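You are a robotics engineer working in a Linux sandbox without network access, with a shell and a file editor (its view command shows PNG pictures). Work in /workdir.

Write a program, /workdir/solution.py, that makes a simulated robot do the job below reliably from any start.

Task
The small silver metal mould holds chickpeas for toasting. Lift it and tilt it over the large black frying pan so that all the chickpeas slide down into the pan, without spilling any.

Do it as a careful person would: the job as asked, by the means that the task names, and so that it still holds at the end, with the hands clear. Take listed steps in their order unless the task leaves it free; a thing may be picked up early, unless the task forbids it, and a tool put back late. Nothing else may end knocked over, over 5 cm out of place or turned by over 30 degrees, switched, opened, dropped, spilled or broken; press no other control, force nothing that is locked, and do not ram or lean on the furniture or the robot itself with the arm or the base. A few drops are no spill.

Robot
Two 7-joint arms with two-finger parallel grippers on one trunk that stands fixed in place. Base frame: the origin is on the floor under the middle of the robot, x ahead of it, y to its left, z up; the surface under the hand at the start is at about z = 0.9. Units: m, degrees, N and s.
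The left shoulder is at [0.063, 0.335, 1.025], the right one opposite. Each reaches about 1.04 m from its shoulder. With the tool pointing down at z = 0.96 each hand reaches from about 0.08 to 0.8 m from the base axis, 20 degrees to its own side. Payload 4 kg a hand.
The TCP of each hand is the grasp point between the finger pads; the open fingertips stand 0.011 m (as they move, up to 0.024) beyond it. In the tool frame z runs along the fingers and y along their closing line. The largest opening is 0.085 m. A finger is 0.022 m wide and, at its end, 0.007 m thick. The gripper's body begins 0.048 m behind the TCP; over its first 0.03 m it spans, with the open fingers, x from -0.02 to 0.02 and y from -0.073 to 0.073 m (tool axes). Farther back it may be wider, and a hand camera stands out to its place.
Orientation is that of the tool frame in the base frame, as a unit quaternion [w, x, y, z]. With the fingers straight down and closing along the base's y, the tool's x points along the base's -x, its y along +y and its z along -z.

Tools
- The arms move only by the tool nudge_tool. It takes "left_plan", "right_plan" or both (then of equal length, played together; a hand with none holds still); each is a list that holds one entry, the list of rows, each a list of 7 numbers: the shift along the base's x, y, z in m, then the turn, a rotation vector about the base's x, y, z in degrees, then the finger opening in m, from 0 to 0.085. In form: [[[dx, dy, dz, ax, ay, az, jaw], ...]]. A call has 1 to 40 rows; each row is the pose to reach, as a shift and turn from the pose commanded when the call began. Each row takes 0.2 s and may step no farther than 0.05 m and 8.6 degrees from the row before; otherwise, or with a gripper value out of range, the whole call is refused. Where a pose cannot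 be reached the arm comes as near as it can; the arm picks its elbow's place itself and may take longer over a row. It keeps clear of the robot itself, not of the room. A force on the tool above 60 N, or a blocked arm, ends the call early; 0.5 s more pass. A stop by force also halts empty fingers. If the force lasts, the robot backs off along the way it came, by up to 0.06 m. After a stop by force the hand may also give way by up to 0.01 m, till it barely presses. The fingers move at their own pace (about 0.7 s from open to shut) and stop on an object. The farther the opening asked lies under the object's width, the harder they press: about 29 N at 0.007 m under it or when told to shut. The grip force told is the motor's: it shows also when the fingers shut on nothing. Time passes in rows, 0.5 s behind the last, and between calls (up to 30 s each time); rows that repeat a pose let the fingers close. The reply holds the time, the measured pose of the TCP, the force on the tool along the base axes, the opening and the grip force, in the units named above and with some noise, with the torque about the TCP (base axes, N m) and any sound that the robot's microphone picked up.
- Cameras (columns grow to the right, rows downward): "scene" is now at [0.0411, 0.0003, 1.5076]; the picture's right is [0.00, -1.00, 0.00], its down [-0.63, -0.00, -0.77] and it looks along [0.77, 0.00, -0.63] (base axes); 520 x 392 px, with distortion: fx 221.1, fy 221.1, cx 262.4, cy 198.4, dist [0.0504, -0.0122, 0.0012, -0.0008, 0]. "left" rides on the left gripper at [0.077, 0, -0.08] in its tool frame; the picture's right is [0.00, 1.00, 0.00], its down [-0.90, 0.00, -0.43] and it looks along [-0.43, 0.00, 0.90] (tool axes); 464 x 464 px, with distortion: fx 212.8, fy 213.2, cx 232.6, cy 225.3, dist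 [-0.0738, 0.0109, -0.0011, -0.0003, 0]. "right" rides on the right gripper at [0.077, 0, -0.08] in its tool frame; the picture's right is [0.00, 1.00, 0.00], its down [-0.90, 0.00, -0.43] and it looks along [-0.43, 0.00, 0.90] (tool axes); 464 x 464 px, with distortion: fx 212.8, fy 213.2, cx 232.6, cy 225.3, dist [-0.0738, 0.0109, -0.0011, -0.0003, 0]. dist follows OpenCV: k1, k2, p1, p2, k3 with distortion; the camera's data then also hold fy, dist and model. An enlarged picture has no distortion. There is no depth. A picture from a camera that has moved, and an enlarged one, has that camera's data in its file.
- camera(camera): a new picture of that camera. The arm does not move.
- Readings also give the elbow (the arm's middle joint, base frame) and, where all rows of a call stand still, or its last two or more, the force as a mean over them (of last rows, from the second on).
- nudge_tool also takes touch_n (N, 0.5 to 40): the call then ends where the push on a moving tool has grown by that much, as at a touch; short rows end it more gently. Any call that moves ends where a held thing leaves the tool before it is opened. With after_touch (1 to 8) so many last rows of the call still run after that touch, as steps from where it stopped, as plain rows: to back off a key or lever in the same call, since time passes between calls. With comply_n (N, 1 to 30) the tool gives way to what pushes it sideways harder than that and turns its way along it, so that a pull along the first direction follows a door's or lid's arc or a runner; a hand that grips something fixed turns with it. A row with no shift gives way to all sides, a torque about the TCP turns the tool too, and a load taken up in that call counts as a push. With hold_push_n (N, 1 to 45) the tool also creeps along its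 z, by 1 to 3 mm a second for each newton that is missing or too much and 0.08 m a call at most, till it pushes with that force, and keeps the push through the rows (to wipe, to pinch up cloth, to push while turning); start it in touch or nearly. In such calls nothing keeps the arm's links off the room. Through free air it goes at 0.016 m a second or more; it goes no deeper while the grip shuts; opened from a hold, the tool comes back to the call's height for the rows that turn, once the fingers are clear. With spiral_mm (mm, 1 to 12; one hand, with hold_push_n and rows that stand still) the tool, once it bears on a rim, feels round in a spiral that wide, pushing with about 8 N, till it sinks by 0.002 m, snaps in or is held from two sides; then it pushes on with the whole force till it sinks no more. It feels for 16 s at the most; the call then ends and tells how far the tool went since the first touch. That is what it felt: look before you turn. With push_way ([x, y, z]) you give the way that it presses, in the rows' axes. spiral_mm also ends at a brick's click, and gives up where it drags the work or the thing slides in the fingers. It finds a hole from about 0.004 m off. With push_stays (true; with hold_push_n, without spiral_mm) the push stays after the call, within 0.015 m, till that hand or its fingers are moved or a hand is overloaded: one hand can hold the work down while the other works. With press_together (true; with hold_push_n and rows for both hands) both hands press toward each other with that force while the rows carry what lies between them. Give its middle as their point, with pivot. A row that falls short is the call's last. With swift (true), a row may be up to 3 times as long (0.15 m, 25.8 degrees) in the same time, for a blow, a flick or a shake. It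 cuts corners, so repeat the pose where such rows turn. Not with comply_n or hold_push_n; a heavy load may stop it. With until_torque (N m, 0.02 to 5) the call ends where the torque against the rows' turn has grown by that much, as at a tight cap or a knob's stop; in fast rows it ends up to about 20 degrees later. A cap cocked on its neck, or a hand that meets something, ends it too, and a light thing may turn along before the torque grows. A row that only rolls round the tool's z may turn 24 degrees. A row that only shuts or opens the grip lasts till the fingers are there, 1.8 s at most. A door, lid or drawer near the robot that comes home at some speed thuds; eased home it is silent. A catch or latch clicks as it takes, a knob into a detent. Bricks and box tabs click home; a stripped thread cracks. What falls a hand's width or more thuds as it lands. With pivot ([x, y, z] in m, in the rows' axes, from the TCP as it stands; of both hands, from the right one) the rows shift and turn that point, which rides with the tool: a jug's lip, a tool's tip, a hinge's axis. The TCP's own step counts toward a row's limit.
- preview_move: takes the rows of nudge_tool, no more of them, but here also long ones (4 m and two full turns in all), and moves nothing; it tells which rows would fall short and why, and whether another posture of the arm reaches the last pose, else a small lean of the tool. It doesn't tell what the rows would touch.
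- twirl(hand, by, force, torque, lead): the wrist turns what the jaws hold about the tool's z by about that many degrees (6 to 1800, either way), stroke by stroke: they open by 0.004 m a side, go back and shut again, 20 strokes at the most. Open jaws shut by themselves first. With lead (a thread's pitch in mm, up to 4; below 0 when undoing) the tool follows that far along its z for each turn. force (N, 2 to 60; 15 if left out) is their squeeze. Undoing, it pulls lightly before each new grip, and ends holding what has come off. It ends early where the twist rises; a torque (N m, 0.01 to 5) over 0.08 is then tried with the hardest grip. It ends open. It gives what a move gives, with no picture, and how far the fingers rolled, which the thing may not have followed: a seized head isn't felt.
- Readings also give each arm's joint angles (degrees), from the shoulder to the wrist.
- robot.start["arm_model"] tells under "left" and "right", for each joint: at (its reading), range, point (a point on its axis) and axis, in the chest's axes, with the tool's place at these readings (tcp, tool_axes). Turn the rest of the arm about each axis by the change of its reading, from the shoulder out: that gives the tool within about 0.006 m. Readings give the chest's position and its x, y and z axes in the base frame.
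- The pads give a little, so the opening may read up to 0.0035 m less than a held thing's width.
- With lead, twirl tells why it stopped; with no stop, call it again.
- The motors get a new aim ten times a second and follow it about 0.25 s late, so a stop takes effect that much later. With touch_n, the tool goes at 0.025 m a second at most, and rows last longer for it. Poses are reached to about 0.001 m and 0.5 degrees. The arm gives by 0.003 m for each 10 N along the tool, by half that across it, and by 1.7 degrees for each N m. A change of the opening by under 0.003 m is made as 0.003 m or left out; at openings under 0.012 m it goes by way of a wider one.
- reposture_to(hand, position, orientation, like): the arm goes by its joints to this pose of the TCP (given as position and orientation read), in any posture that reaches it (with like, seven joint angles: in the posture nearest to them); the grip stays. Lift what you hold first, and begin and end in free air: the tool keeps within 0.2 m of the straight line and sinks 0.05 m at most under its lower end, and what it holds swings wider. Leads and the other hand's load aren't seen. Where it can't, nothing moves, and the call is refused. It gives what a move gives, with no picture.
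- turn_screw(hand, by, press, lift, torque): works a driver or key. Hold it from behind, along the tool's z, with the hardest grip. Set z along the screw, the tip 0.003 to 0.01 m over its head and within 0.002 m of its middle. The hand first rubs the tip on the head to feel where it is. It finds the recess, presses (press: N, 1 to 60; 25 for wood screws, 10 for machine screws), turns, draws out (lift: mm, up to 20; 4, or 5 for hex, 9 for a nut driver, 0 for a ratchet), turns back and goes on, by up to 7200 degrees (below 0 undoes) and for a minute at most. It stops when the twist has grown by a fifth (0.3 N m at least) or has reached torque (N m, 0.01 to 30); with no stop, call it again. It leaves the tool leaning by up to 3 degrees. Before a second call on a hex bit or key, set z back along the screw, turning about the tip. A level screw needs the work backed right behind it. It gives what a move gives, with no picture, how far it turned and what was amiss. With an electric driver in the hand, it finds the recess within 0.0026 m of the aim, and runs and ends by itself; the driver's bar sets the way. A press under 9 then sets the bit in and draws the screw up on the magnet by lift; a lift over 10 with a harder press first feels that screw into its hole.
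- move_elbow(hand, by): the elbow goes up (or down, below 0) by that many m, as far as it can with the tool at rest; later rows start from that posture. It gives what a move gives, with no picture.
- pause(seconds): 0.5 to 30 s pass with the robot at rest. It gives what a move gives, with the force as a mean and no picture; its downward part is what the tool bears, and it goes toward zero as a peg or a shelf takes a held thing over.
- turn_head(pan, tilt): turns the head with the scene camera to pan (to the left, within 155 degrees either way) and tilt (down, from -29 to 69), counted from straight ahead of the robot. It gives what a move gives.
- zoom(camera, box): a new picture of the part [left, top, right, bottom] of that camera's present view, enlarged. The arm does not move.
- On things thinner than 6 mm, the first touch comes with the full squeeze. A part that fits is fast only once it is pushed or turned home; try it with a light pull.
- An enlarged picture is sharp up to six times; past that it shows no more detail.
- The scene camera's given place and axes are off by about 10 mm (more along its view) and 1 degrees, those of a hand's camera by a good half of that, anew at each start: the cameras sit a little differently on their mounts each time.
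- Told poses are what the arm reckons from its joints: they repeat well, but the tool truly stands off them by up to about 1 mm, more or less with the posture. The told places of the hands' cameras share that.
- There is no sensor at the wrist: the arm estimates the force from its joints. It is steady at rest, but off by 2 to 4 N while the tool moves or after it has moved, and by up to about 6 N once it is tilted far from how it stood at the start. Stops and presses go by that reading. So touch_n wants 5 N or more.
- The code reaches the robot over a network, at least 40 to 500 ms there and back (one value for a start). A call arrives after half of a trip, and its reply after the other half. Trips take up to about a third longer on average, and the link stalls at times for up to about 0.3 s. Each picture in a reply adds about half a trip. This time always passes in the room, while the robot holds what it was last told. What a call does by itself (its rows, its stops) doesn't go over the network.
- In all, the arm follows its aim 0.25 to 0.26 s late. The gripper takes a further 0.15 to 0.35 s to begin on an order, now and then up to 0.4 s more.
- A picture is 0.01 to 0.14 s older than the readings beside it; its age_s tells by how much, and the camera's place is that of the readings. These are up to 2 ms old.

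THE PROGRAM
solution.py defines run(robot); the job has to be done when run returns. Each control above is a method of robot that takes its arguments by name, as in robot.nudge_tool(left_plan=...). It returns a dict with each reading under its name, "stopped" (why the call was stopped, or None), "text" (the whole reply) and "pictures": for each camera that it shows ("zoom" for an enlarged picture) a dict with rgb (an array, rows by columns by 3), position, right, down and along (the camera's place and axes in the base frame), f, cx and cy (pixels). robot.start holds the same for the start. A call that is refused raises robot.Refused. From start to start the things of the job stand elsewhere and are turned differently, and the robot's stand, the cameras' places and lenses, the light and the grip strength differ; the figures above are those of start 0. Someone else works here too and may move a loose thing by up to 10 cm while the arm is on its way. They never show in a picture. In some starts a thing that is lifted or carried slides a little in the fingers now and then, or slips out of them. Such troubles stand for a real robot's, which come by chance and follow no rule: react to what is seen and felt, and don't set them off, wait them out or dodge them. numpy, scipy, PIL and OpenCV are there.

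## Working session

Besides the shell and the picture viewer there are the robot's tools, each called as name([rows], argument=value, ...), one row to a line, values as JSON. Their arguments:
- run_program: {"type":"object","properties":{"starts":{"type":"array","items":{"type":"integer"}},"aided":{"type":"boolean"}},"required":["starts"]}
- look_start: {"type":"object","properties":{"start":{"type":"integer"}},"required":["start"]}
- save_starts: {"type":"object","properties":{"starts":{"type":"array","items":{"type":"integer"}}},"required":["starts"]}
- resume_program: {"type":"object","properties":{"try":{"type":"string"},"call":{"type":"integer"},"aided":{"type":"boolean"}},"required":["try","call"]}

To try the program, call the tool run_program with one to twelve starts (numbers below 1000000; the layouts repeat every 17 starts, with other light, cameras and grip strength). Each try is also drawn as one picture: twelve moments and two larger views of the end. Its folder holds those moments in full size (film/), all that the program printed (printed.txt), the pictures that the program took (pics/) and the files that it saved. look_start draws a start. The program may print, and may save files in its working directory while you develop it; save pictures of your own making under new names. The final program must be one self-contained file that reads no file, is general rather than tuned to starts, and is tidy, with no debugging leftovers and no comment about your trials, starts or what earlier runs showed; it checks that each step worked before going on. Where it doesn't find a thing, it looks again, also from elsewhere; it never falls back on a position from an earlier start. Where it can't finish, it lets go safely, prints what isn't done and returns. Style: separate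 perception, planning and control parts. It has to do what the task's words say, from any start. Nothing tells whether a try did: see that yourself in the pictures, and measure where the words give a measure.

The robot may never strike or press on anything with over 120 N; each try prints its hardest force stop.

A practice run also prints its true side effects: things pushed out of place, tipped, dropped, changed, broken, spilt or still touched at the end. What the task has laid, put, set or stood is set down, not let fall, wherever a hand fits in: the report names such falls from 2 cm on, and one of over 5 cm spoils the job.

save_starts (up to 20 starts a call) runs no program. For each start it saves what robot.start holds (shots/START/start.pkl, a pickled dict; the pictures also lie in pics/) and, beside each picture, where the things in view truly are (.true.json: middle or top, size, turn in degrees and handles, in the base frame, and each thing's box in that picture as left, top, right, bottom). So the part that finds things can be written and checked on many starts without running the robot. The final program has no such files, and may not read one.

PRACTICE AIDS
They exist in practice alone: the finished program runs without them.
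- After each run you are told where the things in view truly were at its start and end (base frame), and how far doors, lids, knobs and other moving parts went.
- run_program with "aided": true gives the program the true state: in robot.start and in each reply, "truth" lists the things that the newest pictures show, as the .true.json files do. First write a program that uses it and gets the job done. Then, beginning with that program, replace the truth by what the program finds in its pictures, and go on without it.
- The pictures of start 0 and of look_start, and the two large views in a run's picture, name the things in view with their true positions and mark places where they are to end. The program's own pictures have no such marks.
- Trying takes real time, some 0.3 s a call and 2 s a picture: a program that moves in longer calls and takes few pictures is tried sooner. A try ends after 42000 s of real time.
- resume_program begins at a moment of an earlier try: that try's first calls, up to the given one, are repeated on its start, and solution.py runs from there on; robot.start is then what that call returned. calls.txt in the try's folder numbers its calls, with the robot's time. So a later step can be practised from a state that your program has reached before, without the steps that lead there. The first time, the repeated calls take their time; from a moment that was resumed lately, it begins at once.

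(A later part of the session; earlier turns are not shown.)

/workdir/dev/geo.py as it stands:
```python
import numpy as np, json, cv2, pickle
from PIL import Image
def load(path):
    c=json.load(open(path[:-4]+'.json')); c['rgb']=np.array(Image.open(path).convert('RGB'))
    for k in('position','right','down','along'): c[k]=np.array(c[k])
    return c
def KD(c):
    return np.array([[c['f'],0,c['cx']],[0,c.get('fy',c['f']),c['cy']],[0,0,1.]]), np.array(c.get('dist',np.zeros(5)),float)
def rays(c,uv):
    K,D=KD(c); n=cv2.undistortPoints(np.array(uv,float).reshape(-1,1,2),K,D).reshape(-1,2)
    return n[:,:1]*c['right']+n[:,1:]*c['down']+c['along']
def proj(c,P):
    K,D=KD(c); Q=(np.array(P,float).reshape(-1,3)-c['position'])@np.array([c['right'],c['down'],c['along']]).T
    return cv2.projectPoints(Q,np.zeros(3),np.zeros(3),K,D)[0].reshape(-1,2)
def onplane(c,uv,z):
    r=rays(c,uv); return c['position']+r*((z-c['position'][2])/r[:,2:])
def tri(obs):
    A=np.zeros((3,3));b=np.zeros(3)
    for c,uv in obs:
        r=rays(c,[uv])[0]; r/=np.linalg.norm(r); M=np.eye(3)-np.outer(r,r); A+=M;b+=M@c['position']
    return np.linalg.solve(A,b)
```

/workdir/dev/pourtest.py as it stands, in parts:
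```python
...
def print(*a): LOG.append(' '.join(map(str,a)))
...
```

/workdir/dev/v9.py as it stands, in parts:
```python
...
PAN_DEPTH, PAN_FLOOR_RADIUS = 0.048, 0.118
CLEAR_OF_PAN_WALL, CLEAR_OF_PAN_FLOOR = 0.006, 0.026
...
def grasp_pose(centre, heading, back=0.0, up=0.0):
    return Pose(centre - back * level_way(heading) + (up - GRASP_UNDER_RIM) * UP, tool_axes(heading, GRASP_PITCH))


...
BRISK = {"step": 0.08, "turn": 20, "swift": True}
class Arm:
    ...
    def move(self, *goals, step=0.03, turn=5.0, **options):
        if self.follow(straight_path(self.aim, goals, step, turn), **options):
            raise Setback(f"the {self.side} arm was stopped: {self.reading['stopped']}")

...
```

```bash
cd /workdir; wc dev/v9.py; sed -n 1,420p dev/v9.py
```

```text
  933  4707 42266 dev/v9.py
"""Pours the chickpeas from the small metal mould into the frying pan.

The head camera finds the rims of mould and pan, and the left hand's camera measures them.
The left hand takes the mould from the side, under its rim, rolls it over with its lip just inside
the pan, stands it back where it was and looks whether it is empty. A mould that slips out of the
fingers is looked for, and is stood up again if it has fallen over.
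Lengths are in metres and angles in degrees, in the base frame unless said otherwise.
"""
from collections import namedtuple

import cv2
import numpy as np
from scipy.ndimage import gaussian_filter1d
from scipy.optimize import least_squares
from scipy.spatial.transform import Rotation

Vessel = namedtuple("Vessel", "name radius height height_doubt thin_rim least_score")
Rim = namedtuple("Rim", "centre radius")
Pose = namedtuple("Pose", "position axes")
Lie = namedtuple("Lie", "middle heading")

HAND = "left"
UP = np.array([0.0, 0.0, 1.0])
COUNTER_Z = 0.9
MOULD = Vessel("mould", radius=0.038, height=0.049, height_doubt=0.002, thin_rim=False, least_score=0.6)
UPTURNED_MOULD = MOULD._replace(radius=0.026, least_score=0.75)
PAN = Vessel("pan", radius=0.148, height=0.057, height_doubt=0.004, thin_rim=True, least_score=0.3)
# On its side, the mould's axis leans so far from upright, and its middle lies so high.
LYING_TILT, LYING_Z = 82, COUNTER_Z + 0.029
CHICKPEA_AREA = 1.5e-4


class Setback(Exception):
    """A step did not work; the job can be taken up again after a new look."""


class GiveUp(Exception):
    """The job cannot be finished."""


# ---------------------------------------------------------------------------- perception

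HEAD_POSES = [(0, 42), (30, 42), (-30, 42), (0, 58), (0, 28)]
WORK_AREA_MIDDLE, WORK_AREA_REACH = (0.65, 0.05), (0.4, 0.65)
MOUNT_DOUBT = np.array([0.005] * 3 + [0.009] * 3)


class View:
    """A picture with its camera; mount is the camera's shift and turn (rad) from its told place."""

    def __init__(self, picture, mount=(0.0,) * 6):
        self.rgb = np.asarray(picture["rgb"], np.float32)
        self.position = np.array(picture["position"], float)
        self.axes = np.array([picture["right"], picture["down"], picture["along"]], float)
        self.focal = np.array([picture["f"], picture.get("fy", picture["f"])], float)
        self.middle = np.array([picture["cx"], picture["cy"]], float)
        self.distortion = picture.get("dist", (0.0,) * 5)
        self.size = np.array(self.rgb.shape[1::-1])
        self.mount = np.array(mount)

    def placement(self, mount):
        return self.position + mount[:3] @ self.axes, Rotation.from_rotvec(mount[3:]).as_matrix() @ self.axes

    def sight_lines(self, points):
        position, axes = self.placement(self.mount)
        return (points - position) @ axes.T

    def project(self, points):
        """The pixels of the points, and whether each lies in the picture."""
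        local = self.sight_lines(points)
        x, y = np.moveaxis(np.clip(local[..., :2] / np.maximum(local[..., 2:], 1e-3), -1.6, 1.6), -1, 0)
        k1, k2, p1, p2, k3 = self.distortion
        r2 = x * x + y * y
        gain = 1 + r2 * (k1 + r2 * (k2 + r2 * k3))
        bent = np.stack([x * gain + 2 * p1 * x * y + p2 * (r2 + 2 * x * x),
                         y * gain + 2 * p2 * x * y + p1 * (r2 + 2 * y * y)], -1)
        pixels = bent * self.focal + self.middle
        seen = (local[..., 2] > 0.02) & (r2 < 2.5) & np.all((pixels > 1) & (pixels < self.size - 2), -1)
        return pixels.astype(np.float32), seen

    def sample(self, points):
        pixels, seen = self.project(points)
        return cv2.remap(self.rgb, pixels, None, cv2.INTER_LINEAR, borderMode=cv2.BORDER_REPLICATE), seen

    def pixel_size(self, point):
        return np.linalg.norm(point - self.position) / self.focal[0]


def level_distance(a, b):
    return np.linalg.norm((a - b)[..., :2], axis=-1)


def at_height(point, z):
    return np.array([point[0], point[1], z])


def level_grid(centre, reach, step):
    ticks = [np.arange(-int(r / step), int(r / step) + 1) * step for r in np.broadcast_to(reach, 2)]
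    x, y = np.meshgrid(*ticks, indexing="ij")
    return centre + np.dstack([x, y, np.zeros_like(x)])


def brightness(rgb):
    return np.log(rgb.mean(-1) + 12)


def yellowness(rgb):
    return np.log(rgb[..., :2].mean(-1) + 10) - np.log(rgb[..., 2] + 10)


def colour_cast(view):
    """The yellowness of what is grey or white, as most of a kitchen is."""
    rgb = cv2.GaussianBlur(view.rgb, (0, 0), 2)[::4, ::4]
    grey = rgb.mean(-1)
    usable = (grey >= np.median(grey)) & (rgb.max(-1) < 245)
    return np.median(yellowness(rgb)[usable]) if usable.any() else 0.0


def slopes(image):
    """The picture's gradient, as complex numbers."""
    blurred = cv2.GaussianBlur(image, (0, 0), 0.8)
    return (cv2.Sobel(blurred, -1, 0, 1) + 1j * cv2.Sobel(blurred, -1, 1, 0)) / 8


def correlate(field, pattern):
    """How well a complex pattern agrees with a complex field, at each of its places."""
    return sum(cv2.filter2D(np.float32(part(field)), -1, np.float32(part(pattern)), borderType=cv2.BORDER_CONSTANT)
               for part in (np.real, np.imag))


def find_rims(view, vessel, around, reach, count=1):
    """The best (score, rim) matches within reach of a point, seen on the level plane through it.

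    The score is the share of the circle along which an edge runs.
    """
    step = max(vessel.radius / 45, 0.6 * view.pixel_size(around))
    grid = level_grid(around, np.add(reach, 1.2 * vessel.radius), step)
    rgb, seen = view.sample(grid)
    slope = slopes(brightness(rgb)) * seen
    edges = slope ** 2 / (np.abs(slope) ** 2 + 0.02 ** 2)
    ticks = np.arange(-int(1.2 * vessel.radius / step), int(1.2 * vessel.radius / step) + 1)
    offsets = ticks[:, None] + 1j * ticks
    radii = vessel.radius * np.linspace(0.91, 1.09, 7)
    scores = []
    for radius in radii:
        band = np.exp(-0.5 * (np.abs(offsets) - radius / step) ** 2)
        scores.append(correlate(edges, band / band.sum() * np.exp(2j * np.angle(offsets))))
    score, size = np.max(scores, 0), np.argmax(scores, 0)
    score[np.any(np.abs(grid - around)[..., :2] > reach, -1)] = -1
    matches = []
    for _ in range(count):
        best = np.unravel_index(np.argmax(score), score.shape)
        matches.append((float(score[best]), Rim(grid[best], radii[size[best]])))
        score[level_distance(grid, grid[best]) < vessel.radius] = -1
    return matches


def find_rim(view, vessel, around, reach):
    """The vessel's rim near a point, or None."""
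    score, rim = find_rims(view, vessel, around, reach)[0]
    return rim if score >= vessel.least_score else None


def trace_rim(view, vessel, rim):
    """Sight lines, in the camera's axes, to the points of the edge that runs along a rough rim."""
    pixel = view.pixel_size(rim.centre)
    angles = np.linspace(0, 2 * np.pi, 240, endpoint=False)
    spokes = np.column_stack([np.cos(angles), np.sin(angles), np.zeros_like(angles)])
    radii = rim.radius + np.linspace(-1, 1, 41) * max(3 * pixel, 0.06 * vessel.radius)
    points = rim.centre + spokes[:, None] * radii[:, None]
    rgb, seen = view.sample(points)
    grey = gaussian_filter1d(brightness(rgb), 1, axis=0, mode="wrap")
    blur = 0.6 * pixel / (radii[1] - radii[0])
    if vessel.thin_rim:
        strength = -gaussian_filter1d(grey, blur, order=2, mode="nearest") * blur ** 2
    else:
        strength = np.abs(gaussian_filter1d(grey, blur, order=1, mode="nearest")) * blur
    peak = strength.argmax(1)
    keep = seen.all(1) & (peak > 2) & (peak < len(radii) - 3) & (strength.max(1) > 0.02)
    return view.sight_lines(points[keep, peak[keep]])


def fit_rim(vessel, sightings, mount, calibrate):
    """Fits one level circle to the rims in (view, rough rim) pairs from the hand's camera.

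    With calibrate, the camera's mounting error is fitted too. Gives the rim, that error and the
    share of the edge points that agree with the fit.
    """
    traces = [(view, trace_rim(view, vessel, rim), view.pixel_size(rim.centre)) for view, rim in sightings]
    usual = np.array([COUNTER_Z + vessel.height, vessel.radius])
    doubt = np.array([vessel.height_doubt, 0.02 * vessel.radius])

    def misses_px(x):
        misses = []
        for view, lines, pixel in traces:
            position, axes = view.placement(x[4:] if calibrate else mount)
            rays = lines @ axes
            hits = position + rays * ((x[2] - position[2]) / rays[:, 2:])
            misses.append((level_distance(hits, x[:3]) - x[3]) / pixel)
        return np.concatenate(misses)

    def residuals(x):
        miss = misses_px(x)
        priors = [(x[2:4] - usual) / doubt] + ([x[4:] / MOUNT_DOUBT] if calibrate else [])
        return np.concatenate([0.3 * miss / (1 + miss ** 2) ** 0.35, *priors])

    rough = sightings[-1][1]
    x = least_squares(residuals, np.r_[rough.centre, rough.radius, mount if calibrate else []], x_scale=0.001).x
    misses = misses_px(x)
    return Rim(x[:3], x[3]), (x[4:] if calibrate else mount), np.sum(np.abs(misses) < 1.5) / max(len(misses), 60)


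def lying_outline(heading):
    """Points of rim and base about the middle of the mould, as it lies with its mouth towards the heading."""
    angles = np.linspace(0, 2 * np.pi, 32, endpoint=False)
    ring = np.column_stack([np.cos(angles), np.sin(angles), np.zeros_like(angles)])
    half = MOULD.height / 2 * UP
    turn = Rotation.from_euler("ZY", [heading, LYING_TILT], degrees=True)
    return turn.apply(np.vstack([MOULD.radius * ring + half, UPTURNED_MOULD.radius * ring - half]))


def find_lying_mould(view, around, reach):
    """How the mould lies on its side near a point, or None.

    It is known by the share of its outline along which bright metal meets the darker counter.
    """
    around, step, half, bright_share = at_height(around, LYING_Z), 0.0015, 40, 0.92
    grid = level_grid(around, reach + half * step, step)
    rgb, seen = view.sample(grid)
    slope = slopes(brightness(rgb)) * seen
    edges = slope / np.sqrt(np.abs(slope) ** 2 + 0.04 ** 2)
    matches = []
    for heading in range(0, 360, 4):
        rays = around + bright_share * lying_outline(heading) - view.position
        shadow = view.position + rays * (LYING_Z - view.position[2]) / rays[:, 2:] - around
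        shape = np.zeros((2 * half + 1,) * 2, np.float32)
        cv2.fillConvexPoly(shape, cv2.convexHull(np.int32(np.round(shadow[:, 1::-1] / step)) + half), 1)
        outline = slopes(shape)
        score = correlate(edges, outline / np.abs(outline).sum()) * (level_distance(grid, around) < reach)
        best = np.unravel_index(np.argmax(score), score.shape)
        matches.append((score[best], Lie(grid[best], heading)))
    score, lie = max(matches, key=lambda match: match[0])
    print(f"debug fallen {score:.2f} {(lie.middle * 1000).round()} {lie.heading}")
    return lie if score > 0.6 else None


def find_fallen_mould(view, around, reach):
    """How the mould lies near a point, or None; upside down, it has no heading."""
    base = find_rim(view, UPTURNED_MOULD, at_height(around, COUNTER_Z + MOULD.height), reach)
    return Lie(at_height(base.centre, LYING_Z), None) if base else find_lying_mould(view, around, reach)


def chickpeas_within(view, rim):
    """The area of cream colour that is seen through a rim, counted in chickpeas."""
    step = rim.radius / 50
    grid = level_grid(rim.centre, rim.radius, step)
    rgb, seen = view.sample(grid)
    cream = yellowness(cv2.GaussianBlur(rgb, (0, 0), 2)) - colour_cast(view) > 0.065
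    inside = seen & (level_distance(grid, rim.centre) < 0.9 * rim.radius)
    return np.sum(cream & inside) * step ** 2 / CHICKPEA_AREA


def holds_chickpeas(view, rim):
    return chickpeas_within(view, rim) > 1


def is_dark_within(view, rim):
    rgb, _ = view.sample(level_grid(rim.centre, 0.6 * rim.radius, rim.radius / 20))
    return np.median(rgb) < 0.6 * np.percentile(view.rgb, 95)


def has_brightened(before, after, grid):
    """The points of the grid that are much brighter in the later of two like pictures."""
    old, new = (cv2.GaussianBlur(brightness(view.sample(grid)[0]), (0, 0), 1) for view in (before, after))
    seen = before.project(grid)[1] & after.project(grid)[1]
    gain = new - cv2.dilate(old, np.ones((3, 3)))
    return seen & (gain - np.median(gain[seen]) > 0.5)


def new_chickpeas(before, after, pan):
    """Cream patches that have turned up between two like pictures, in chickpeas: in the pan, outside it."""
    step = 0.002
    grid = level_grid(pan.centre, 2.2 * pan.radius, step)
    cream = yellowness(cv2.GaussianBlur(after.sample(grid)[0], (0, 0), 1)) - colour_cast(after) > 0.04
    fresh = cv2.morphologyEx(np.uint8(cream & has_brightened(before, after, grid)), cv2.MORPH_OPEN, np.ones((3, 3))) > 0
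    inside = level_distance(grid, pan.centre) < pan.radius
    return [np.sum(fresh & part) * step ** 2 / CHICKPEA_AREA for part in (inside, ~inside)]


def newcomers(before, after, pan):
    """The places outside the pan where something bright has turned up between two like pictures, clearest first."""
    step = 0.003
    grid = level_grid(np.array([*WORK_AREA_MIDDLE, LYING_Z]), WORK_AREA_REACH, step)
    fresh = has_brightened(before, after, grid) & (level_distance(grid, pan.centre) > pan.radius)
    share = cv2.GaussianBlur(np.float32(fresh), (0, 0), 0.5 * MOULD.radius / step)
    places = []
    while share.max() > 0.25 and len(places) < 2:
        print(f"debug new {share.max():.2f} {(grid[np.unravel_index(np.argmax(share), share.shape)] * 1000).round()}")
        places.append(grid[np.unravel_index(np.argmax(share), share.shape)])
        share[level_distance(grid, places[-1]) < 2 * MOULD.radius] = 0
    return places


class Eyes:
    """Takes the pictures, and keeps what is known of the hand camera's mounting error."""

    def __init__(self, robot):
        self.robot = robot
        self.mount = np.zeros(6)
        self.head = None

    def hand_view(self):
        return View(self.robot.camera(camera=HAND)["pictures"][HAND], self.mount)

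    def scene_view(self, head):
        if head != self.head:
            self.robot.turn_head(pan=head[0], tilt=head[1])
            self.head = head
        return View(self.robot.camera(camera="scene")["pictures"]["scene"])

    def enlarged(self, scene, rim):
        """A close view of a rim and its surroundings in the present scene view."""
        half_width = np.clip(2.4 * rim.radius / scene.pixel_size(rim.centre), 45, 150)
        half = half_width * scene.size / scene.size[0]
        middle = np.clip(scene.project(rim.centre)[0], half, scene.size - half)
        box = [int(edge) for edge in (*(middle - half), *(middle + half))]
        return View(self.robot.zoom(camera="scene", box=box)["pictures"]["zoom"])

    def search(self, vessel, looks_right):
        """Looks over the counter for a vessel, with the head turned one way after another."""
        middle = np.array([*WORK_AREA_MIDDLE, COUNTER_Z + vessel.height])
        for head in HEAD_POSES:
            scene = self.scene_view(head)
            for _, candidate in find_rims(scene, vessel, middle, WORK_AREA_REACH, count=3):
                close = self.enlarged(scene, candidate)
                rim = find_rim(close, vessel, candidate.centre, vessel.radius / 2)
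                if rim and looks_right(close, rim):
                    return rim, close
        raise GiveUp(f"the {vessel.name} is not to be seen on the counter")

    def measure(self, vessel, sightings, calibrate=False):
        rim, mount, agreement = fit_rim(vessel, sightings, self.mount, calibrate)
        if agreement < 0.6 or np.any(np.abs(mount) > 4 * MOUNT_DOUBT):
            raise Setback(f"the pictures of the {vessel.name} do not agree")
        self.mount = mount
        return rim


# ------------------------------------------------------------------------------ planning

WRIST_BEHIND_TCP = 0.31
WRIST_NEAREST, WRIST_FARTHEST = 0.29, 0.716
HAND_CAMERA = np.array([0.077, 0.0, -0.08])
# So pitched, the hand keeps off the counter while its pads lie wholly under the mould's rim.
GRASP_PITCH, GRASP_UNDER_RIM = 19, 0.022
# The mould tapers and is six-sided; these are its widths where the pads meet it.
ACROSS_FLATS, ACROSS_CORNERS = 0.063, 0.0712
STAND_OFF = 0.075
CARRY_Z = COUNTER_Z + 0.19
# Balls (middle in the tool frame, radius) round the camera, knuckles and fingertips, and the held mould's rim.
HAND_PARTS = [((0.085, 0, -0.096), 0.027), ((0, 0.062, -0.054), 0.009), ((0, -0.062, -0.054), 0.009),
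              ((0, 0.036, 0.003), 0.013), ((0, -0.036, 0.003), 0.013), ((0.022, 0, -0.005), MOULD.radius)]
PAN_DEPTH, PAN_FLOOR_RADIUS = 0.048, 0.118
CLEAR_OF_PAN_WALL, CLEAR_OF_PAN_FLOOR = 0.006, 0.026


def level_way(heading):
    return np.array([np.cos(np.radians(heading)), np.sin(np.radians(heading)), 0.0])


def bearing(origin, point):
    return np.degrees(np.arctan2(point[1] - origin[1], point[0] - origin[0]))


def tool_axes(heading, pitch, roll=0.0):
    """Fingers along the heading and pitched down by so much; with no roll the camera is on top."""
    level = np.column_stack([UP, level_way(-90), level_way(0)])
    return Rotation.from_euler("ZYX", [heading, pitch, roll], degrees=True).as_matrix() @ level


def wrist_distance(shoulder, pose):
    return np.linalg.norm(pose.position - WRIST_BEHIND_TCP * pose.axes[:, 2] - shoulder)


def between(a, b, share):
    turn = Rotation.from_matrix(b.axes @ a.axes.T).as_rotvec()
    return Pose(a.position + share * (b.position - a.position),
                Rotation.from_rotvec(share * turn).as_matrix() @ a.axes)


def difference(a, b):
    """The shift and the turn (a rotation vector) that lead from one pose to another."""
    return b.position - a.position, Rotation.from_matrix(b.axes @ a.axes.T).as_rotvec(degrees=True)


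def straight_path(start, goals, step, turn):
    """Poses along straight lines through the goals, at most step and turn apart."""
    path = []
    for goal in goals:
        shift, rotation = difference(start, goal)
        count = int(max(1, np.ceil(np.linalg.norm(shift) / step), np.ceil(np.linalg.norm(rotation) / turn)))
        path += [between(start, goal, k / count) for k in range(1, count + 1)]
        start = goal
    return path


def swing_aside(pose, shoulder, heading):
    """A path that turns the whole arm about its shoulder till the hand stands at that heading."""
    turns = Rotation.from_rotvec(np.outer(np.linspace(0, heading - bearing(shoulder, pose.position), 17)[1:], UP),
                                 degrees=True).as_matrix()
    return [Pose(shoulder + turn @ (pose.position - shoulder), turn @ pose.axes) for turn in turns]


def ready_pose(shoulder):
    return Pose(shoulder + [0.42, 0, 0.13], tool_axes(-45, 25))


def postures(shoulder):
    """Poses near the robot, each with its joint angles.
```

```bash
cd /workdir; sed -n 420,900p dev/v9.py
```

```text
    Ready leaves the last joint room to roll the mould over; overhand lets the hand spin as it points
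    down; stretched, with a straight wrist, lies between the two.
    """
    return {"ready": (ready_pose(shoulder), [-42, 4, 0, 116, 111, -76, -63]),
            "overhand": (Pose(shoulder + [0.42, 0, 0.13], tool_axes(0, 70)), [0, 0, 0, 90, 0, 70, 0]),
            "stretched": (Pose(shoulder + [0.443, 0, 0.174], tool_axes(0, 21)), [0, -19, 0, 130, 0, 0, 0])}


def grasp_pose(centre, heading, back=0.0, up=0.0):
    return Pose(centre - back * level_way(heading) + (up - GRASP_UNDER_RIM) * UP, tool_axes(heading, GRASP_PITCH))


def grasp_heading(shoulder, centre):
    """A heading for the grasp, from which the hand can still turn well to either side."""
    heading = bearing(shoulder, centre) - 10
    for _ in range(100):
        if wrist_distance(shoulder, grasp_pose(centre, heading)) > WRIST_NEAREST:
            break
        heading -= 1
    return heading - 20


def carrying_pose(shoulder, centre):
    return Pose(at_height(centre, CARRY_Z), tool_axes(grasp_heading(shoulder, centre), GRASP_PITCH))


def mould_viewing_poses(centre, heading):
    """Two views with the hand rolled either way, which shows up the camera's mounting error."""
    poses = [tool_axes(heading - 12 * side, 48, 45 * side) for side in (1, -1)]
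    return [Pose(centre - 0.13 * axes[:, 2] + 0.01 * UP, axes) for axes in poses]


def overhead_pose(shoulder, point):
    """A pose with the hand's camera straight above the point."""
    axes = tool_axes(grasp_heading(shoulder, point), 58)
    return Pose(point + 0.21 * UP - axes @ HAND_CAMERA, axes)


def overhand_poses(shoulder, lie):
    """The way down to a hold from above, from which a quarter turn of the hand brings the mould's mouth up.

    The hand spins in free air, in two steps that keep its last joint off its stop. It leans back
    where it would not reach otherwise.
    """
    ahead = bearing(shoulder, lie.middle)
    spin = 0 if lie.heading is None else (lie.heading - ahead + 180) % 360 - 180
    aloft = at_height(lie.middle - 0.1 * level_way(ahead), CARRY_Z)
    spinning = [Pose(aloft, tool_axes(ahead - 30, 65)), Pose(aloft, tool_axes(ahead + (spin - 30) / 2, 80))]
    hold = lie.middle + 0.003 * UP
    for lean in range(0, 25, 4):
        axes = (Rotation.from_rotvec(lean * level_way(ahead - 90), degrees=True).as_matrix()
                @ tool_axes(ahead + spin, GRASP_PITCH + LYING_TILT))
        above = Pose(hold - 0.1 * axes[:, 2], axes)
        if wrist_distance(shoulder, above) < WRIST_FARTHEST:
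            return [*spinning, above], Pose(hold, axes)
    raise GiveUp("the mould has fallen out of reach")


def heading_for_flats(pinches):
    """The heading at which the pads lie on two flats, as best fits the (heading, gap) pinches so far."""
    headings, gaps = np.transpose(pinches)
    options = headings[0] + np.arange(-36, 24, 0.5)
    off_corner = (headings - options[:, None]) % 60 - 30
    misfit = (ACROSS_CORNERS * np.cos(np.radians(off_corner)) - gaps) ** 2
    return options[np.argmin(misfit @ 3.0 ** np.arange(len(gaps)))]


def lowest_over_pan(pan, point, axes):
    """The lowest height of the TCP above the point at which hand and mould keep clear of pan and chickpeas."""
    heights = []
    for middle, radius in HAND_PARTS:
        offset = axes @ middle
        outermost = level_distance(point + offset, pan.centre) + radius
        below = np.interp(outermost, [PAN_FLOOR_RADIUS, pan.radius], [CLEAR_OF_PAN_FLOOR - PAN_DEPTH, CLEAR_OF_PAN_WALL])
        heights.append(pan.centre[2] + below + radius - offset[2])
    return max(heights)


class PourPlan:
    """Poses for pouring into a pan by rolling the hand to the right, as low as the hand allows.

    The hand comes straight from the shoulder, so that the wrist passes its stretched posture
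    without having to spin; only then does it turn a little, to keep its camera over the pan.
    """

    TURN_IN = 7
    LEANING_ROLL, BRINK_ROLL, POURING_ROLL = 30, 73, 142

    def __init__(self, shoulder, pan):
        self.pan = pan
        ahead = bearing(shoulder, pan.centre) - self.TURN_IN
        beside = pan.centre + 0.23 * pan.radius * level_way(ahead - 90)
        # A steep hand can go lowest; pouring nearer to the robot leaves the reach for it.
        choices = [(0.04, pitch) for pitch in range(40, 33, -1)]
        choices += [(back, 34) for back in np.linspace(0.04, 0.3, 12)]
        choices += [(0.3, pitch) for pitch in range(33, 14, -1)] + [(0.4, 15), (0.5, 15)]
        for back, self.pitch in choices:
            self.spot = beside - back * pan.radius * level_way(ahead)
            self.heading = bearing(shoulder, self.spot)
            if wrist_distance(shoulder, self.leaning()) < WRIST_FARTHEST:
                return
        raise GiveUp("the pan is out of reach")

    def approach(self):
        return Pose(self.spot - 0.22 * level_way(self.heading) + 0.155 * UP, tool_axes(self.heading, GRASP_PITCH))

    def viewing_poses(self):
        """Two views of the whole rim, with the hand rolled either way."""
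        return [Pose(self.spot - back * level_way(self.heading) + 0.17 * UP, tool_axes(self.heading, pitch, roll))
                for back, pitch, roll in ((0.2, 28, -30), (0.1, self.pitch, 45))]

    def upright(self):
        return Pose(self.spot + 0.1 * UP, tool_axes(self.heading, GRASP_PITCH))

    def leaning(self):
        return Pose(self.spot + 0.085 * UP, tool_axes(self.heading, self.pitch, self.LEANING_ROLL))

    def rolled(self, roll, pitch=None):
        turn_in = np.interp(roll, [38, self.BRINK_ROLL], [0, self.TURN_IN])
        axes = tool_axes(self.heading - turn_in, pitch or self.pitch, roll)
        for_base = self.spot[2] + np.interp(roll, [38, self.BRINK_ROLL], [0.075, 0.014])
        return Pose(at_height(self.spot, max(for_base, lowest_over_pan(self.pan, self.spot, axes))), axes)

    def lowering(self):
        """The way down into the pan, to the tilt at which the chickpeas still just stay in."""
        return [self.rolled(roll) for roll in np.linspace(38, self.BRINK_ROLL, 8)]

    def tipping(self):
        """One brisk turn, in which the chickpeas slide out together instead of falling on one another."""
        return [self.rolled(roll) for roll in np.linspace(self.BRINK_ROLL, self.POURING_ROLL, 4)[1:]]

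    def righting(self):
        """The way back to upright, well above the chickpeas that now lie in the pan."""
        poses = [self.rolled(roll) for roll in (self.POURING_ROLL, self.BRINK_ROLL, 38)]
        return [Pose(self.leaning().position, pose.axes) for pose in poses] + [self.leaning(), self.upright()]

    def shaking_out(self):
        """A steeper tilt with short jogs along the mould's axis, for chickpeas that cling."""
        steep = self.rolled(self.POURING_ROLL + 4, min(self.pitch, 22))
        return [steep] + [Pose(steep.position - 0.008 * steep.axes[:, 0], steep.axes), steep] * 4


# ------------------------------------------------------------------------------- control

JAW_OPEN, SQUEEZE = 0.085, 0.009
MOST_ROWS = 40
NEAR_HOME = 0.04
BRISK = {"step": 0.08, "turn": 20, "swift": True}


class Arm:
    """Moves one arm along paths of poses, and watches that it gets there and keeps its hold."""

    def __init__(self, robot, side):
        self.robot, self.side = robot, side
        chest = np.array(robot.start["chest position"])
        self.shoulder = chest + np.array(robot.start["arm_model"][side]["point"][1]) @ robot.start["chest axes"]
        self.reading = robot.start
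        self.aim = self.pose
        self.jaw = JAW_OPEN
        self.holding = False

    @property
    def pose(self):
        w, x, y, z = self.reading[f"{self.side}_orientation"]
        return Pose(np.array(self.reading[f"{self.side}_position"]), Rotation.from_quat([x, y, z, w]).as_matrix())

    @property
    def gap(self):
        return self.reading[f"{self.side}_finger_gap"]

    def is_at(self, pose):
        shift, turn = difference(self.pose, pose)
        return np.linalg.norm(shift) < 0.005 and np.linalg.norm(turn) < 3

    def follow(self, path, **options):
        """Plays the path, one pose a row. Tells whether a touch or a force ended it early."""
        for first in range(0, len(path), MOST_ROWS):
            part = path[first:first + MOST_ROWS]
            rows = [[*map(float, np.concatenate(difference(self.aim, pose))), self.jaw] for pose in part]
            self.reading = self.robot.nudge_tool(**{f"{self.side}_plan": [rows]}, **options)
            stopped, arrived = bool(self.reading["stopped"]), self.is_at(part[-1])
            self.aim = part[-1] if arrived and not stopped else self.pose
            if stopped and "left the tool" in self.reading["stopped"]:
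                self.holding = False
                raise Setback("the mould has slipped out of the fingers")
            if stopped:
                return True
            if not arrived:
                raise Setback(f"the {self.side} arm falls short of its pose")
        return False

    def move(self, *goals, step=0.03, turn=5.0, **options):
        if self.follow(straight_path(self.aim, goals, step, turn), **options):
            raise Setback(f"the {self.side} arm was stopped: {self.reading['stopped']}")

    def feel_towards(self, goal, force):
        """Creeps towards the goal, and tells whether it has touched something on the way."""
        return self.follow(straight_path(self.aim, [goal], 0.003, 2.0), touch_n=force)

    def rise(self, z):
        if self.aim.position[2] < z:
            self.move(Pose(at_height(self.aim.position, z), self.aim.axes), step=0.02)

    def reposture(self, name):
        pose, joints = postures(self.shoulder)[name]
        x, y, z, w = map(float, Rotation.from_matrix(pose.axes).as_quat())
        self.reading = self.robot.reposture_to(hand=self.side, position=pose.position.tolist(),
                                               orientation=[w, x, y, z], like=joints)
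        self.aim = self.pose
        if not self.is_at(pose):
            raise Setback(f"the {self.side} arm did not take up its posture")

    def take_posture(self, name):
        """Goes there directly, or else in short steps through the stretched posture."""
        try:
            self.reposture(name)
        except self.robot.Refused:
            print("debug via stretched")
            wrist_bend = self.reading[f"{self.side}_joint angles"][5]
            for step in ("overhand" if wrist_bend > 0 else "ready", "stretched", name):
                self.reposture(step)

    def pinch(self, width):
        """Squeezes what is about so wide, and sees that it is there."""
        self.jaw = width - SQUEEZE
        self.follow([self.aim] * 3)
        self.holding = self.gap > self.jaw + 0.0015
        if not self.holding:
            raise Setback("the mould is not between the fingers")

    def carry(self, *goals, **limits):
        """Moves the mould. Where it has slid up between the fingers, they take up the slack."""
        self.move(*goals, **limits)
        if self.gap < self.jaw + SQUEEZE - 0.003:
            self.pinch(self.gap)

    def release(self):
        self.jaw, self.holding = JAW_OPEN, False
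        for _ in range(3):
            self.follow([self.aim] * 2)
            if self.gap > JAW_OPEN - 0.002:
                return
        raise Setback("the fingers do not open")


class Job:
    """The steps of the job, each with its check, and what is known so far."""

    ATTEMPTS = 10

    def __init__(self, robot):
        self.eyes = Eyes(robot)
        self.arm, self.idle_arm = Arm(robot, HAND), Arm(robot, "right")
        self.parked = True
        self.mould = None
        self.pan = None
        self.pan_by_head = None
        self.pan_before = None
        self.counter_before = None
        self.home = None
        self.heading = None
        self.pours = 0
        self.poured = False
        self.spilt = False
        self.emptied = False
        self.stood_back = False

    def carry_out(self):
        self.clear_the_view()
        self.counter_before = self.eyes.scene_view(HEAD_POSES[0])
        self.pan_by_head, self.pan_before = self.eyes.search(PAN, is_dark_within)
        for _ in range(self.ATTEMPTS):
            try:
                self.go_on()
                return
            except Setback as setback:
                print(f"Setback: {setback}.")
                self.back_off()
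        raise GiveUp("there were too many setbacks")

    def go_on(self):
        """Does the steps that are still to do."""
        if not self.arm.holding and self.mould is None:
            self.search_for_mould()
        if self.pan is None:
            self.measure_pan()
        if not self.arm.holding and not (self.poured and level_distance(self.mould.centre, self.home) < NEAR_HOME):
            self.pick_up()
        if not self.poured:
            self.pour()
        if self.arm.holding:
            self.stand_back()
        self.look_into_mould()

    def back_off(self):
        """Brings the hand straight up into free air; an empty hand opens first."""
        if self.parked:
            return
        try:
            if not self.arm.holding:
                self.arm.release()
                self.arm.rise(self.arm.aim.position[2] + 0.02)
            self.arm.rise(CARRY_Z)
        except Setback as setback:
            print(f"Setback while backing off: {setback}.")

    def clear_the_view(self):
        for arm, heading in ((self.idle_arm, -45), (self.arm, 45)):
            arm.move(*swing_aside(arm.aim, arm.shoulder, heading), step=0.045, turn=8)

    def search_for_mould(self):
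        """Looks for the mould with the head camera, with the arm out of the way."""
        if not self.parked:
            ready = ready_pose(self.arm.shoulder)
            self.arm.move(Pose(ready.position, self.arm.aim.axes), step=0.04)
            self.arm.take_posture("ready")
            self.arm.move(*swing_aside(ready, self.arm.shoulder, 45), step=0.045, turn=8)
            self.parked = True
        if self.home is None:
            self.mould, _ = self.eyes.search(MOULD, holds_chickpeas)
            places = []
        else:
            places = [*newcomers(self.counter_before, self.eyes.scene_view(HEAD_POSES[0]), self.pan), self.home]
        self.arm.take_posture("ready")
        self.parked = False
        if places:
            self.search_from_above(places)

    def search_from_above(self, places):
        """Looks down on the places where a mould that has slipped out may be; a fallen one is picked up."""
        for place in places:
            pose = overhead_pose(self.arm.shoulder, place)
            if wrist_distance(self.arm.shoulder, pose) > WRIST_FARTHEST:
                continue
            self.arm.move(pose, turn=7)
            view = self.eyes.hand_view()
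            self.mould = find_rim(view, MOULD, at_height(place, self.home[2]), 0.07)
            if self.mould:
                return
            lie = find_fallen_mould(view, place, 0.07)
            if lie:
                self.pick_up_fallen(lie)
                return
        raise GiveUp("the mould is not to be seen within reach")

    def pick_up_fallen(self, lie):
        """Takes a fallen mould from above and gives it a quarter turn; an upturned one needs this twice."""
        print("The mould has fallen over; picking it up.")
        self.spilt, self.poured = self.spilt or not self.poured, True
        way, hold = overhand_poses(self.arm.shoulder, lie)
        self.arm.move(ready_pose(self.arm.shoulder), turn=7)
        self.arm.take_posture("overhand")
        self.arm.move(*way, turn=8)
        self.arm.move(hold, step=0.01, touch_n=10)
        self.arm.pinch(ACROSS_FLATS)
        self.arm.move(way[-1], step=0.03)
        self.arm.move(*way[-2::-1], **BRISK)

    def sight_mould(self, tolerance):
        """A view of the mould and its rim in it; it has to be where it is expected."""
        view, expected = self.eyes.hand_view(), self.mould.centre
        rim = find_rim(view, MOULD, expected, 0.14)
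        if rim is None or level_distance(rim.centre, expected) > tolerance:
            self.mould = rim if rim and holds_chickpeas(view, rim) else None
            raise Setback("the mould is not where it was expected")
        self.mould = rim
        return view, rim

    def reach_round_mould(self):
        """Measures the mould ever more closely while the open fingers come to lie either side of it."""
        self.heading = grasp_heading(self.arm.shoulder, self.mould.centre)
        sightings = []
        for pose, tolerance in zip(mould_viewing_poses(self.mould.centre, self.heading), (0.06, 0.025)):
            self.arm.move(pose, turn=7)
            sightings.append(self.sight_mould(tolerance))
        self.mould = self.eyes.measure(MOULD, sightings, calibrate=True)
        for up, options in ((0.08, {"turn": 7}), (0.0, {"step": 0.01, "touch_n": 12})):
            self.arm.move(grasp_pose(self.mould.centre, self.heading, STAND_OFF, up), **options)
            sightings.append(self.sight_mould(0.008))
            self.mould = self.eyes.measure(MOULD, sightings, calibrate=True)
        self.arm.move(grasp_pose(self.mould.centre, self.heading), step=0.01)
        height = self.mould.centre[2]
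        self.mould = self.eyes.measure(MOULD, [self.sight_mould(0.007)])
        self.mould = self.mould._replace(centre=at_height(self.mould.centre, height))

    def take_hold(self):
        """Pinches the mould under its rim, and turns round it till the pads lie on two of its flats."""
        pinches = []
        for tries_left in range(4, -1, -1):
            self.arm.move(grasp_pose(self.mould.centre, self.heading), step=0.005, turn=4)
            self.arm.pinch(ACROSS_FLATS)
            if self.arm.gap < ACROSS_FLATS + 0.0012 or not tries_left:
                return
            pinches.append((self.heading, self.arm.gap))
            self.arm.release()
            self.heading = heading_for_flats(pinches)

    def pick_up(self):
        self.reach_round_mould()
        self.take_hold()
        place, self.mould, self.stood_back = self.mould.centre, None, False
        if self.home is None:
            self.home = place
        self.arm.carry(grasp_pose(place, self.heading, up=0.02), step=0.01)
        self.arm.carry(carrying_pose(self.arm.shoulder, place), step=0.02)

    def measure_pan(self):
        """Measures the pan's rim with the empty hand, whose camera a held mould would half cover."""
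        rim, _ = self.eyes.search(PAN, is_dark_within)
        plan, sightings = PourPlan(self.arm.shoulder, rim), []
        self.arm.move(plan.approach(), step=0.04, turn=7)
        for pose in plan.viewing_poses():
            self.arm.move(pose, turn=8)
            view = self.eyes.hand_view()
            sightings.append((view, find_rim(view, PAN, rim.centre, 0.12)))
        self.pan_by_head, _ = self.eyes.search(PAN, is_dark_within)
        self.arm.move(plan.approach(), ready_pose(self.arm.shoulder), step=0.04, turn=7)
        if any(rim is None for _, rim in sightings):
            raise Setback("the hand's camera does not see the pan where it was expected")
        self.pan = self.eyes.measure(PAN, sightings, calibrate=True)

    def pan_has_moved(self):
        """Looks for the pan with the head camera, and shifts its measured rim along if it has moved."""
        rim, _ = self.eyes.search(PAN, is_dark_within)
        shift = rim.centre - self.pan_by_head.centre
        if np.linalg.norm(shift) < 0.01:
            return False
        self.pan, self.pan_by_head = self.pan._replace(centre=self.pan.centre + shift), rim
        return True

    def bring_over_pan(self):
        self.pan_has_moved()
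        plan = PourPlan(self.arm.shoulder, self.pan)
        self.arm.carry(plan.approach(), turn=4)
        self.arm.carry(plan.upright(), plan.leaning(), step=0.025)
        if self.pan_has_moved():
            raise Setback("the pan is not where it was expected")
        return plan

    def pour(self):
        """Tips the mould over in the pan; if it was tipped before, it is shaken out as well."""
        plan = self.bring_over_pan()
        self.arm.carry(*plan.lowering(), step=0.01, turn=5.5, touch_n=15)
        self.arm.carry(*plan.tipping(), *plan.tipping()[-1:] * 5, turn=25, swift=True)
        if self.pours:
            self.arm.carry(*plan.shaking_out(), step=0.01, turn=4)
        self.pours += 1
        self.poured = True
        self.arm.move(*plan.righting(), plan.approach(), **BRISK)

    def stand_back(self):
        """Stands the mould on the place that it came from, and lets go."""
        self.arm.rise(CARRY_Z)
        self.heading = grasp_heading(self.arm.shoulder, self.home)
        above = carrying_pose(self.arm.shoulder, self.home)
        self.arm.move(above, above, *(grasp_pose(self.home, self.heading, up=up) for up in (0.11, 0.06, 0.03, 0.014)), **BRISK)
        for _ in range(3):
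            self.arm.feel_towards(grasp_pose(self.home, self.heading, up=-0.003), force=6)
            if self.arm.pose.position[2] < self.home[2] - GRASP_UNDER_RIM + 0.006:
                break
        self.arm.release()
        self.mould = Rim(self.home, MOULD.radius)
        self.arm.move(self.looking_pose(), step=0.015)

    def looking_pose(self):
        return grasp_pose(self.mould.centre, grasp_heading(self.arm.shoulder, self.mould.centre), back=0.03, up=0.085)

    def look_into_mould(self):
        """Sees that the mould stands in its place, and that it is empty."""
        self.arm.move(self.looking_pose(), turn=7)
        self.emptied = chickpeas_within(*self.sight_mould(NEAR_HOME)) < 0.5
        self.stood_back = True
        if not self.emptied:
            self.poured = False
            raise Setback("some chickpeas are still in the mould")

    def withdraw(self):
        """Leaves the mould standing if it is still held, and takes the hand away."""
        try:
```

```bash
cd /workdir; sed -n 896,940p dev/v9.py; echo ------; cat dev/log_tail.py; echo ------; cat dev/tip_tail.py; echo -----; cat dev/hl.sh; echo ----; cat dev/spread.py; ls dev runs | head -120
```

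```text
            raise Setback("some chickpeas are still in the mould")

    def withdraw(self):
        """Leaves the mould standing if it is still held, and takes the hand away."""
        try:
            if self.arm.holding:
                self.stand_back()
        finally:
            self.back_off()
        if not self.parked:
            self.arm.move(Pose(ready_pose(self.arm.shoulder).position, self.arm.aim.axes), step=0.04)

    def report(self):
        if not self.emptied:
            print("Not done: the mould has not been seen empty.")
        if self.spilt:
            print("Not done: the mould fell over before it was poured.")
        if self.home is not None and not self.stood_back:
            print("Not done: the mould has not been seen standing in its place again.")
        if self.pours:
            pan, view = self.eyes.search(PAN, is_dark_within)
            inside, outside = new_chickpeas(self.pan_before, view, pan)
            print(f"debug {inside:.1f} {outside:.2f}")
            if inside < 1:
                print("Not done: no chickpeas are seen in the pan.")
            elif outside > 0.7:
                print("The chickpeas are poured, but some seem to lie outside the pan.")
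            elif self.emptied:
                print("The mould is empty and the chickpeas lie in the pan.")


def run(robot):
    job = Job(robot)
    for part in (job.carry_out, job.withdraw, job.report):
        try:
            part()
        except (GiveUp, Setback, robot.Refused) as trouble:
            print(f"Could not go on: {trouble}.")
------


_follow=Arm.follow; _out=open('out.txt','w')
def _logged(self,path,**o):
    try: return _follow(self,path,**o)
    finally:
        t=[t for t in self.reading.get('truth',[]) if t['name']=='flan mould']; P=self.pose
        v=(P.axes.T@(np.array(t[0]['centre'])-P.position)*1000).round() if t else None
        _out.write(f"{self.reading['time_s']:.1f} {self.side[0]} p{(P.position*1000).round()} up{np.degrees(np.arccos(P.axes[2,0])):.0f} jaw{self.jaw*1000:.1f} gap{self.gap*1000:.1f} F{self.reading[self.side+'_gripper_force']:.0f} m{v} t{t[0]['tilt'] if t else None} y{(np.degrees(np.arctan2(P.axes[1,2],P.axes[0,2]))-t[0]['yaw']+30)%60-30 if t else 0:.0f} {self.reading['stopped'] or ''}\n"); _out.flush()
Arm.follow=_logged
------

# practice harness: after the pour the empty mould is let go over the counter in some tilted pose
_sb=Job.stand_back
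def _tip(self):
    if getattr(self,'tipped',False): return _sb(self)
    self.tipped=True; arm=self.arm
    k=int(abs(self.eyes.robot.start['left_position'][0]*1e4+self.eyes.robot.start['right_position'][1]*1e4))
    h=grasp_heading(arm.shoulder,self.home)
    arm.carry(carrying_pose(arm.shoulder,self.home),turn=6)
    pitch,roll,z=MODES[k%len(MODES)]
    print('harness',pitch,roll,z)
    arm.carry(Pose(at_height(self.home,1.06),tool_axes(h,pitch,roll/2)),Pose(at_height(self.home,1.06),tool_axes(h,pitch,roll)),Pose(at_height(self.home,z),tool_axes(h,pitch,roll)),turn=8)
    arm.release(); arm.rise(1.06); arm.move(Pose(at_height(self.home,1.08),tool_axes(h,pitch,roll/2)),carrying_pose(arm.shoulder,self.home),turn=8)
    raise Setback('harness')
Job.stand_back=_tip
MODES=[(60,0,.96),(35,90,.985),(20,175,.995),(45,60,.98),(25,140,.995)]
_ff=Job.pick_up_fallen
def _f(self,lie):
    r=self.eyes.robot.turn_head(pan=0,tilt=42); self.eyes.head=(0,42)
    print('lie',(lie.middle*1000).round(),lie.heading,'truth',[(np.round(t['centre'],3).tolist(),t['tilt']) for t in r.get('truth',[]) if t['name']=='flan mould'])
    _ff(self,lie)
Job.pick_up_fallen=_f
-----
#!/bin/bash
# usage: hl.sh run start...
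r=$1; shift
for s in "$@"; do echo "== $s"; grep -v 'jaw85' /workdir/runs/${r}_start$s/out.txt | sed -E 's/ l p\[[ ]*([-0-9]+)\.[ ]*([-0-9]+)\.[ ]*([-0-9]+)\.\]/ z\3/; s/jaw([0-9]+)\.[0-9] gap/j\1 g/; s/ F[0-9]+//; s/stopped in row ([0-9]+).*/STOP\1/; s/\.\s+/,/g; s/\.\]/]/; s/^([0-9]+)\.[0-9]/\1/; s/ up/ u/' | cut -c1-60 | tr '\n' '|' | sed 's/  */ /g; s/ |/|/g'; echo; done
----
import sys,glob,json,re,numpy as np,cv2
sys.path.insert(0,'/workdir'); sys.path.insert(0,'/workdir/dev'); sys.dont_write_bytecode=True
import v1 as S
from geo import load
from logs import sheet
ims=[];st=[]
for d in sorted(sys.argv[1:],key=lambda d:(d.split('_start')[0],int(d.split('_start')[1]))):
    best=None
    for f in sorted(glob.glob(d+'/pics/*_zoom.png'))[::-1][:1]:
        v=S.View(load(f)); ray=v.axes[2]+((v.size/2-v.middle)/v.focal)@v.axes[:2]; c=v.position+ray*(.957-v.position[2])/ray[2]
        best=v,S.find_rims(v,S.PAN,c,.1)[0][1]
    v,pan=best; c=S.at_height(pan.centre,.917); step=.001
    g=S.level_grid(c,.2,step); rgb,seen=v.sample(g); b=cv2.GaussianBlur(rgb,(0,0),2)
    r=S.level_distance(g,c); br=S.brightness(b); y=S.yellowness(b)-S.colour_cast(v)
    m=(br>np.median(br[r<.1])+.45)&(y>.04)&(r<.13)
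    m=cv2.morphologyEx(m.astype(np.uint8),cv2.MORPH_OPEN,np.ones((7,7)))>0
    P=(g[m]-c)[:,:2]
    if len(P):
        mid=np.median(P,0); dd=np.linalg.norm(P-mid,axis=1)
        0 and print(d,'n%.1f mid %s max %.0f far %.1f'%(m.sum()/330,(mid*1000).round(),np.sort(dd)[-min(60,len(dd))]*1000,(dd>.06).sum()/300)); st.append((np.sort(dd)[-min(60,len(dd))],(dd>.06).sum()/300))
    im=(255*(v.rgb/255.)**.75).astype(np.uint8).copy(); cv2.putText(im,d.split('start')[-1],(8,32),0,1.1,(255,0,0),2); ims.append(im)
0 and print('mean max %.0f mm, far %.2f'%(np.mean(st,0)[0]*1000,np.mean(st,0)[1]))
sheet(ims,4,400,'/tmp/a.png')
dev:
base.py
collect1.py
collect2.py
cradle_tail.py
ends.py
fallen.py
film.py
geo.py
griptest.py
griptest2.py
hl.sh
holdtest_tail.py
kin.py
log_tail.py
log_tail2.py
logs.py
perc.py
pourtest.py
replay.py
rows8.py
sheet.py
spread.py
t1.py
t10.py
t11.py
t12.py
t13.py
t14.py
t15.py
t16.py
t17.py
t18.py
t2.py
t3.py
t4.py
t5.py
t6.py
t7.py
t8.py
t8b.py
t9.py
tip_tail.py
v1.py
v2.py
v3.py
v4.py
v5.py
v6.py
v7.py
v8.py
v9.py

runs:
002_start0
003_start0
004_start1
004_start10
004_start13
004_start14
004_start2
004_start3
004_start4
004_start5
004_start6
004_start7
004_start8
004_start9
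005_start10
005_start15
005_start2
005_start5
005_start6
005_start9
006_start0
006_start11
006_start2
006_start5
007_start0
007_start11
007_start2
007_start5
008_start11
008_start2
008_start5
009_start10
009_start9
010_start14
010_start2
010_start8
011_start8
012_start8
013_start8
014_start8
015_start17
015_start18
015_start19
015_start20
015_start21
015_start22
015_start23
015_start24
015_start25
015_start26
015_start27
015_start28
016_start8
017_start8
018_start8
019_start8
020_start29
020_start30
020_start31
020_start32
020_start33
020_start34
020_start35
020_start36
020_start37
020_start38
```

```bash
cd /workdir; cp dev/v9.py dev/v10.py; python - <<'E'
import re
s=open('dev/v10.py').read()
s=re.sub(r'\n *print\(f?"debug[^\n]*','',s)
s=s.replace('''((0.08, {"turn": 7}), (0.0,''','''((0.055, {"turn": 7}), (0.0,''')
s=s.replace('''        self.arm.move(above, above, *(grasp_pose(self.home, self.heading, up=up) for up in (0.11, 0.06, 0.03, 0.014)), **BRISK)
''','''        descent = [grasp_pose(self.home, self.heading, up=up) for up in (0.11, 0.06, 0.03, 0.014)]
        self.arm.move(above, above, *descent, **BRISK)
''')
s=s.replace('''        below = np.interp(outermost, [PAN_FLOOR_RADIUS, pan.radius], [CLEAR_OF_PAN_FLOOR - PAN_DEPTH, CLEAR_OF_PAN_WALL])
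''','''        below = np.interp(outermost, [PAN_FLOOR_RADIUS, pan.radius],
                          [CLEAR_OF_PAN_FLOOR - PAN_DEPTH, CLEAR_OF_PAN_WALL])
''')
open('dev/v10.py','w').write(s)
E
grep -n debug dev/v10.py; awk 'length>120{print FILENAME": "FNR": "length}' dev/v10.py; python -m pyflakes dev/v10.py 2>&1 | head; python - <<'E'
import re,ast
s=open('/workdir/dev/v10.py').read()
t=ast.parse(s)
names=set()
for n in ast.walk(t):
    if isinstance(n,(ast.FunctionDef,ast.ClassDef)): names.add(n.name)
    if isinstance(n,ast.Name) and n.id.isupper(): names.add(n.id)
    if isinstance(n,ast.Attribute) and isinstance(n.ctx,ast.Store): names.add(n.attr)
for k in sorted(names):
    if len(re.findall(r'\b'+k+r'\b',s))<2: print('once',k)
E
cp dev/v10.py solution.py
```

```text
python3.13: No module named pyflakes
once run
```

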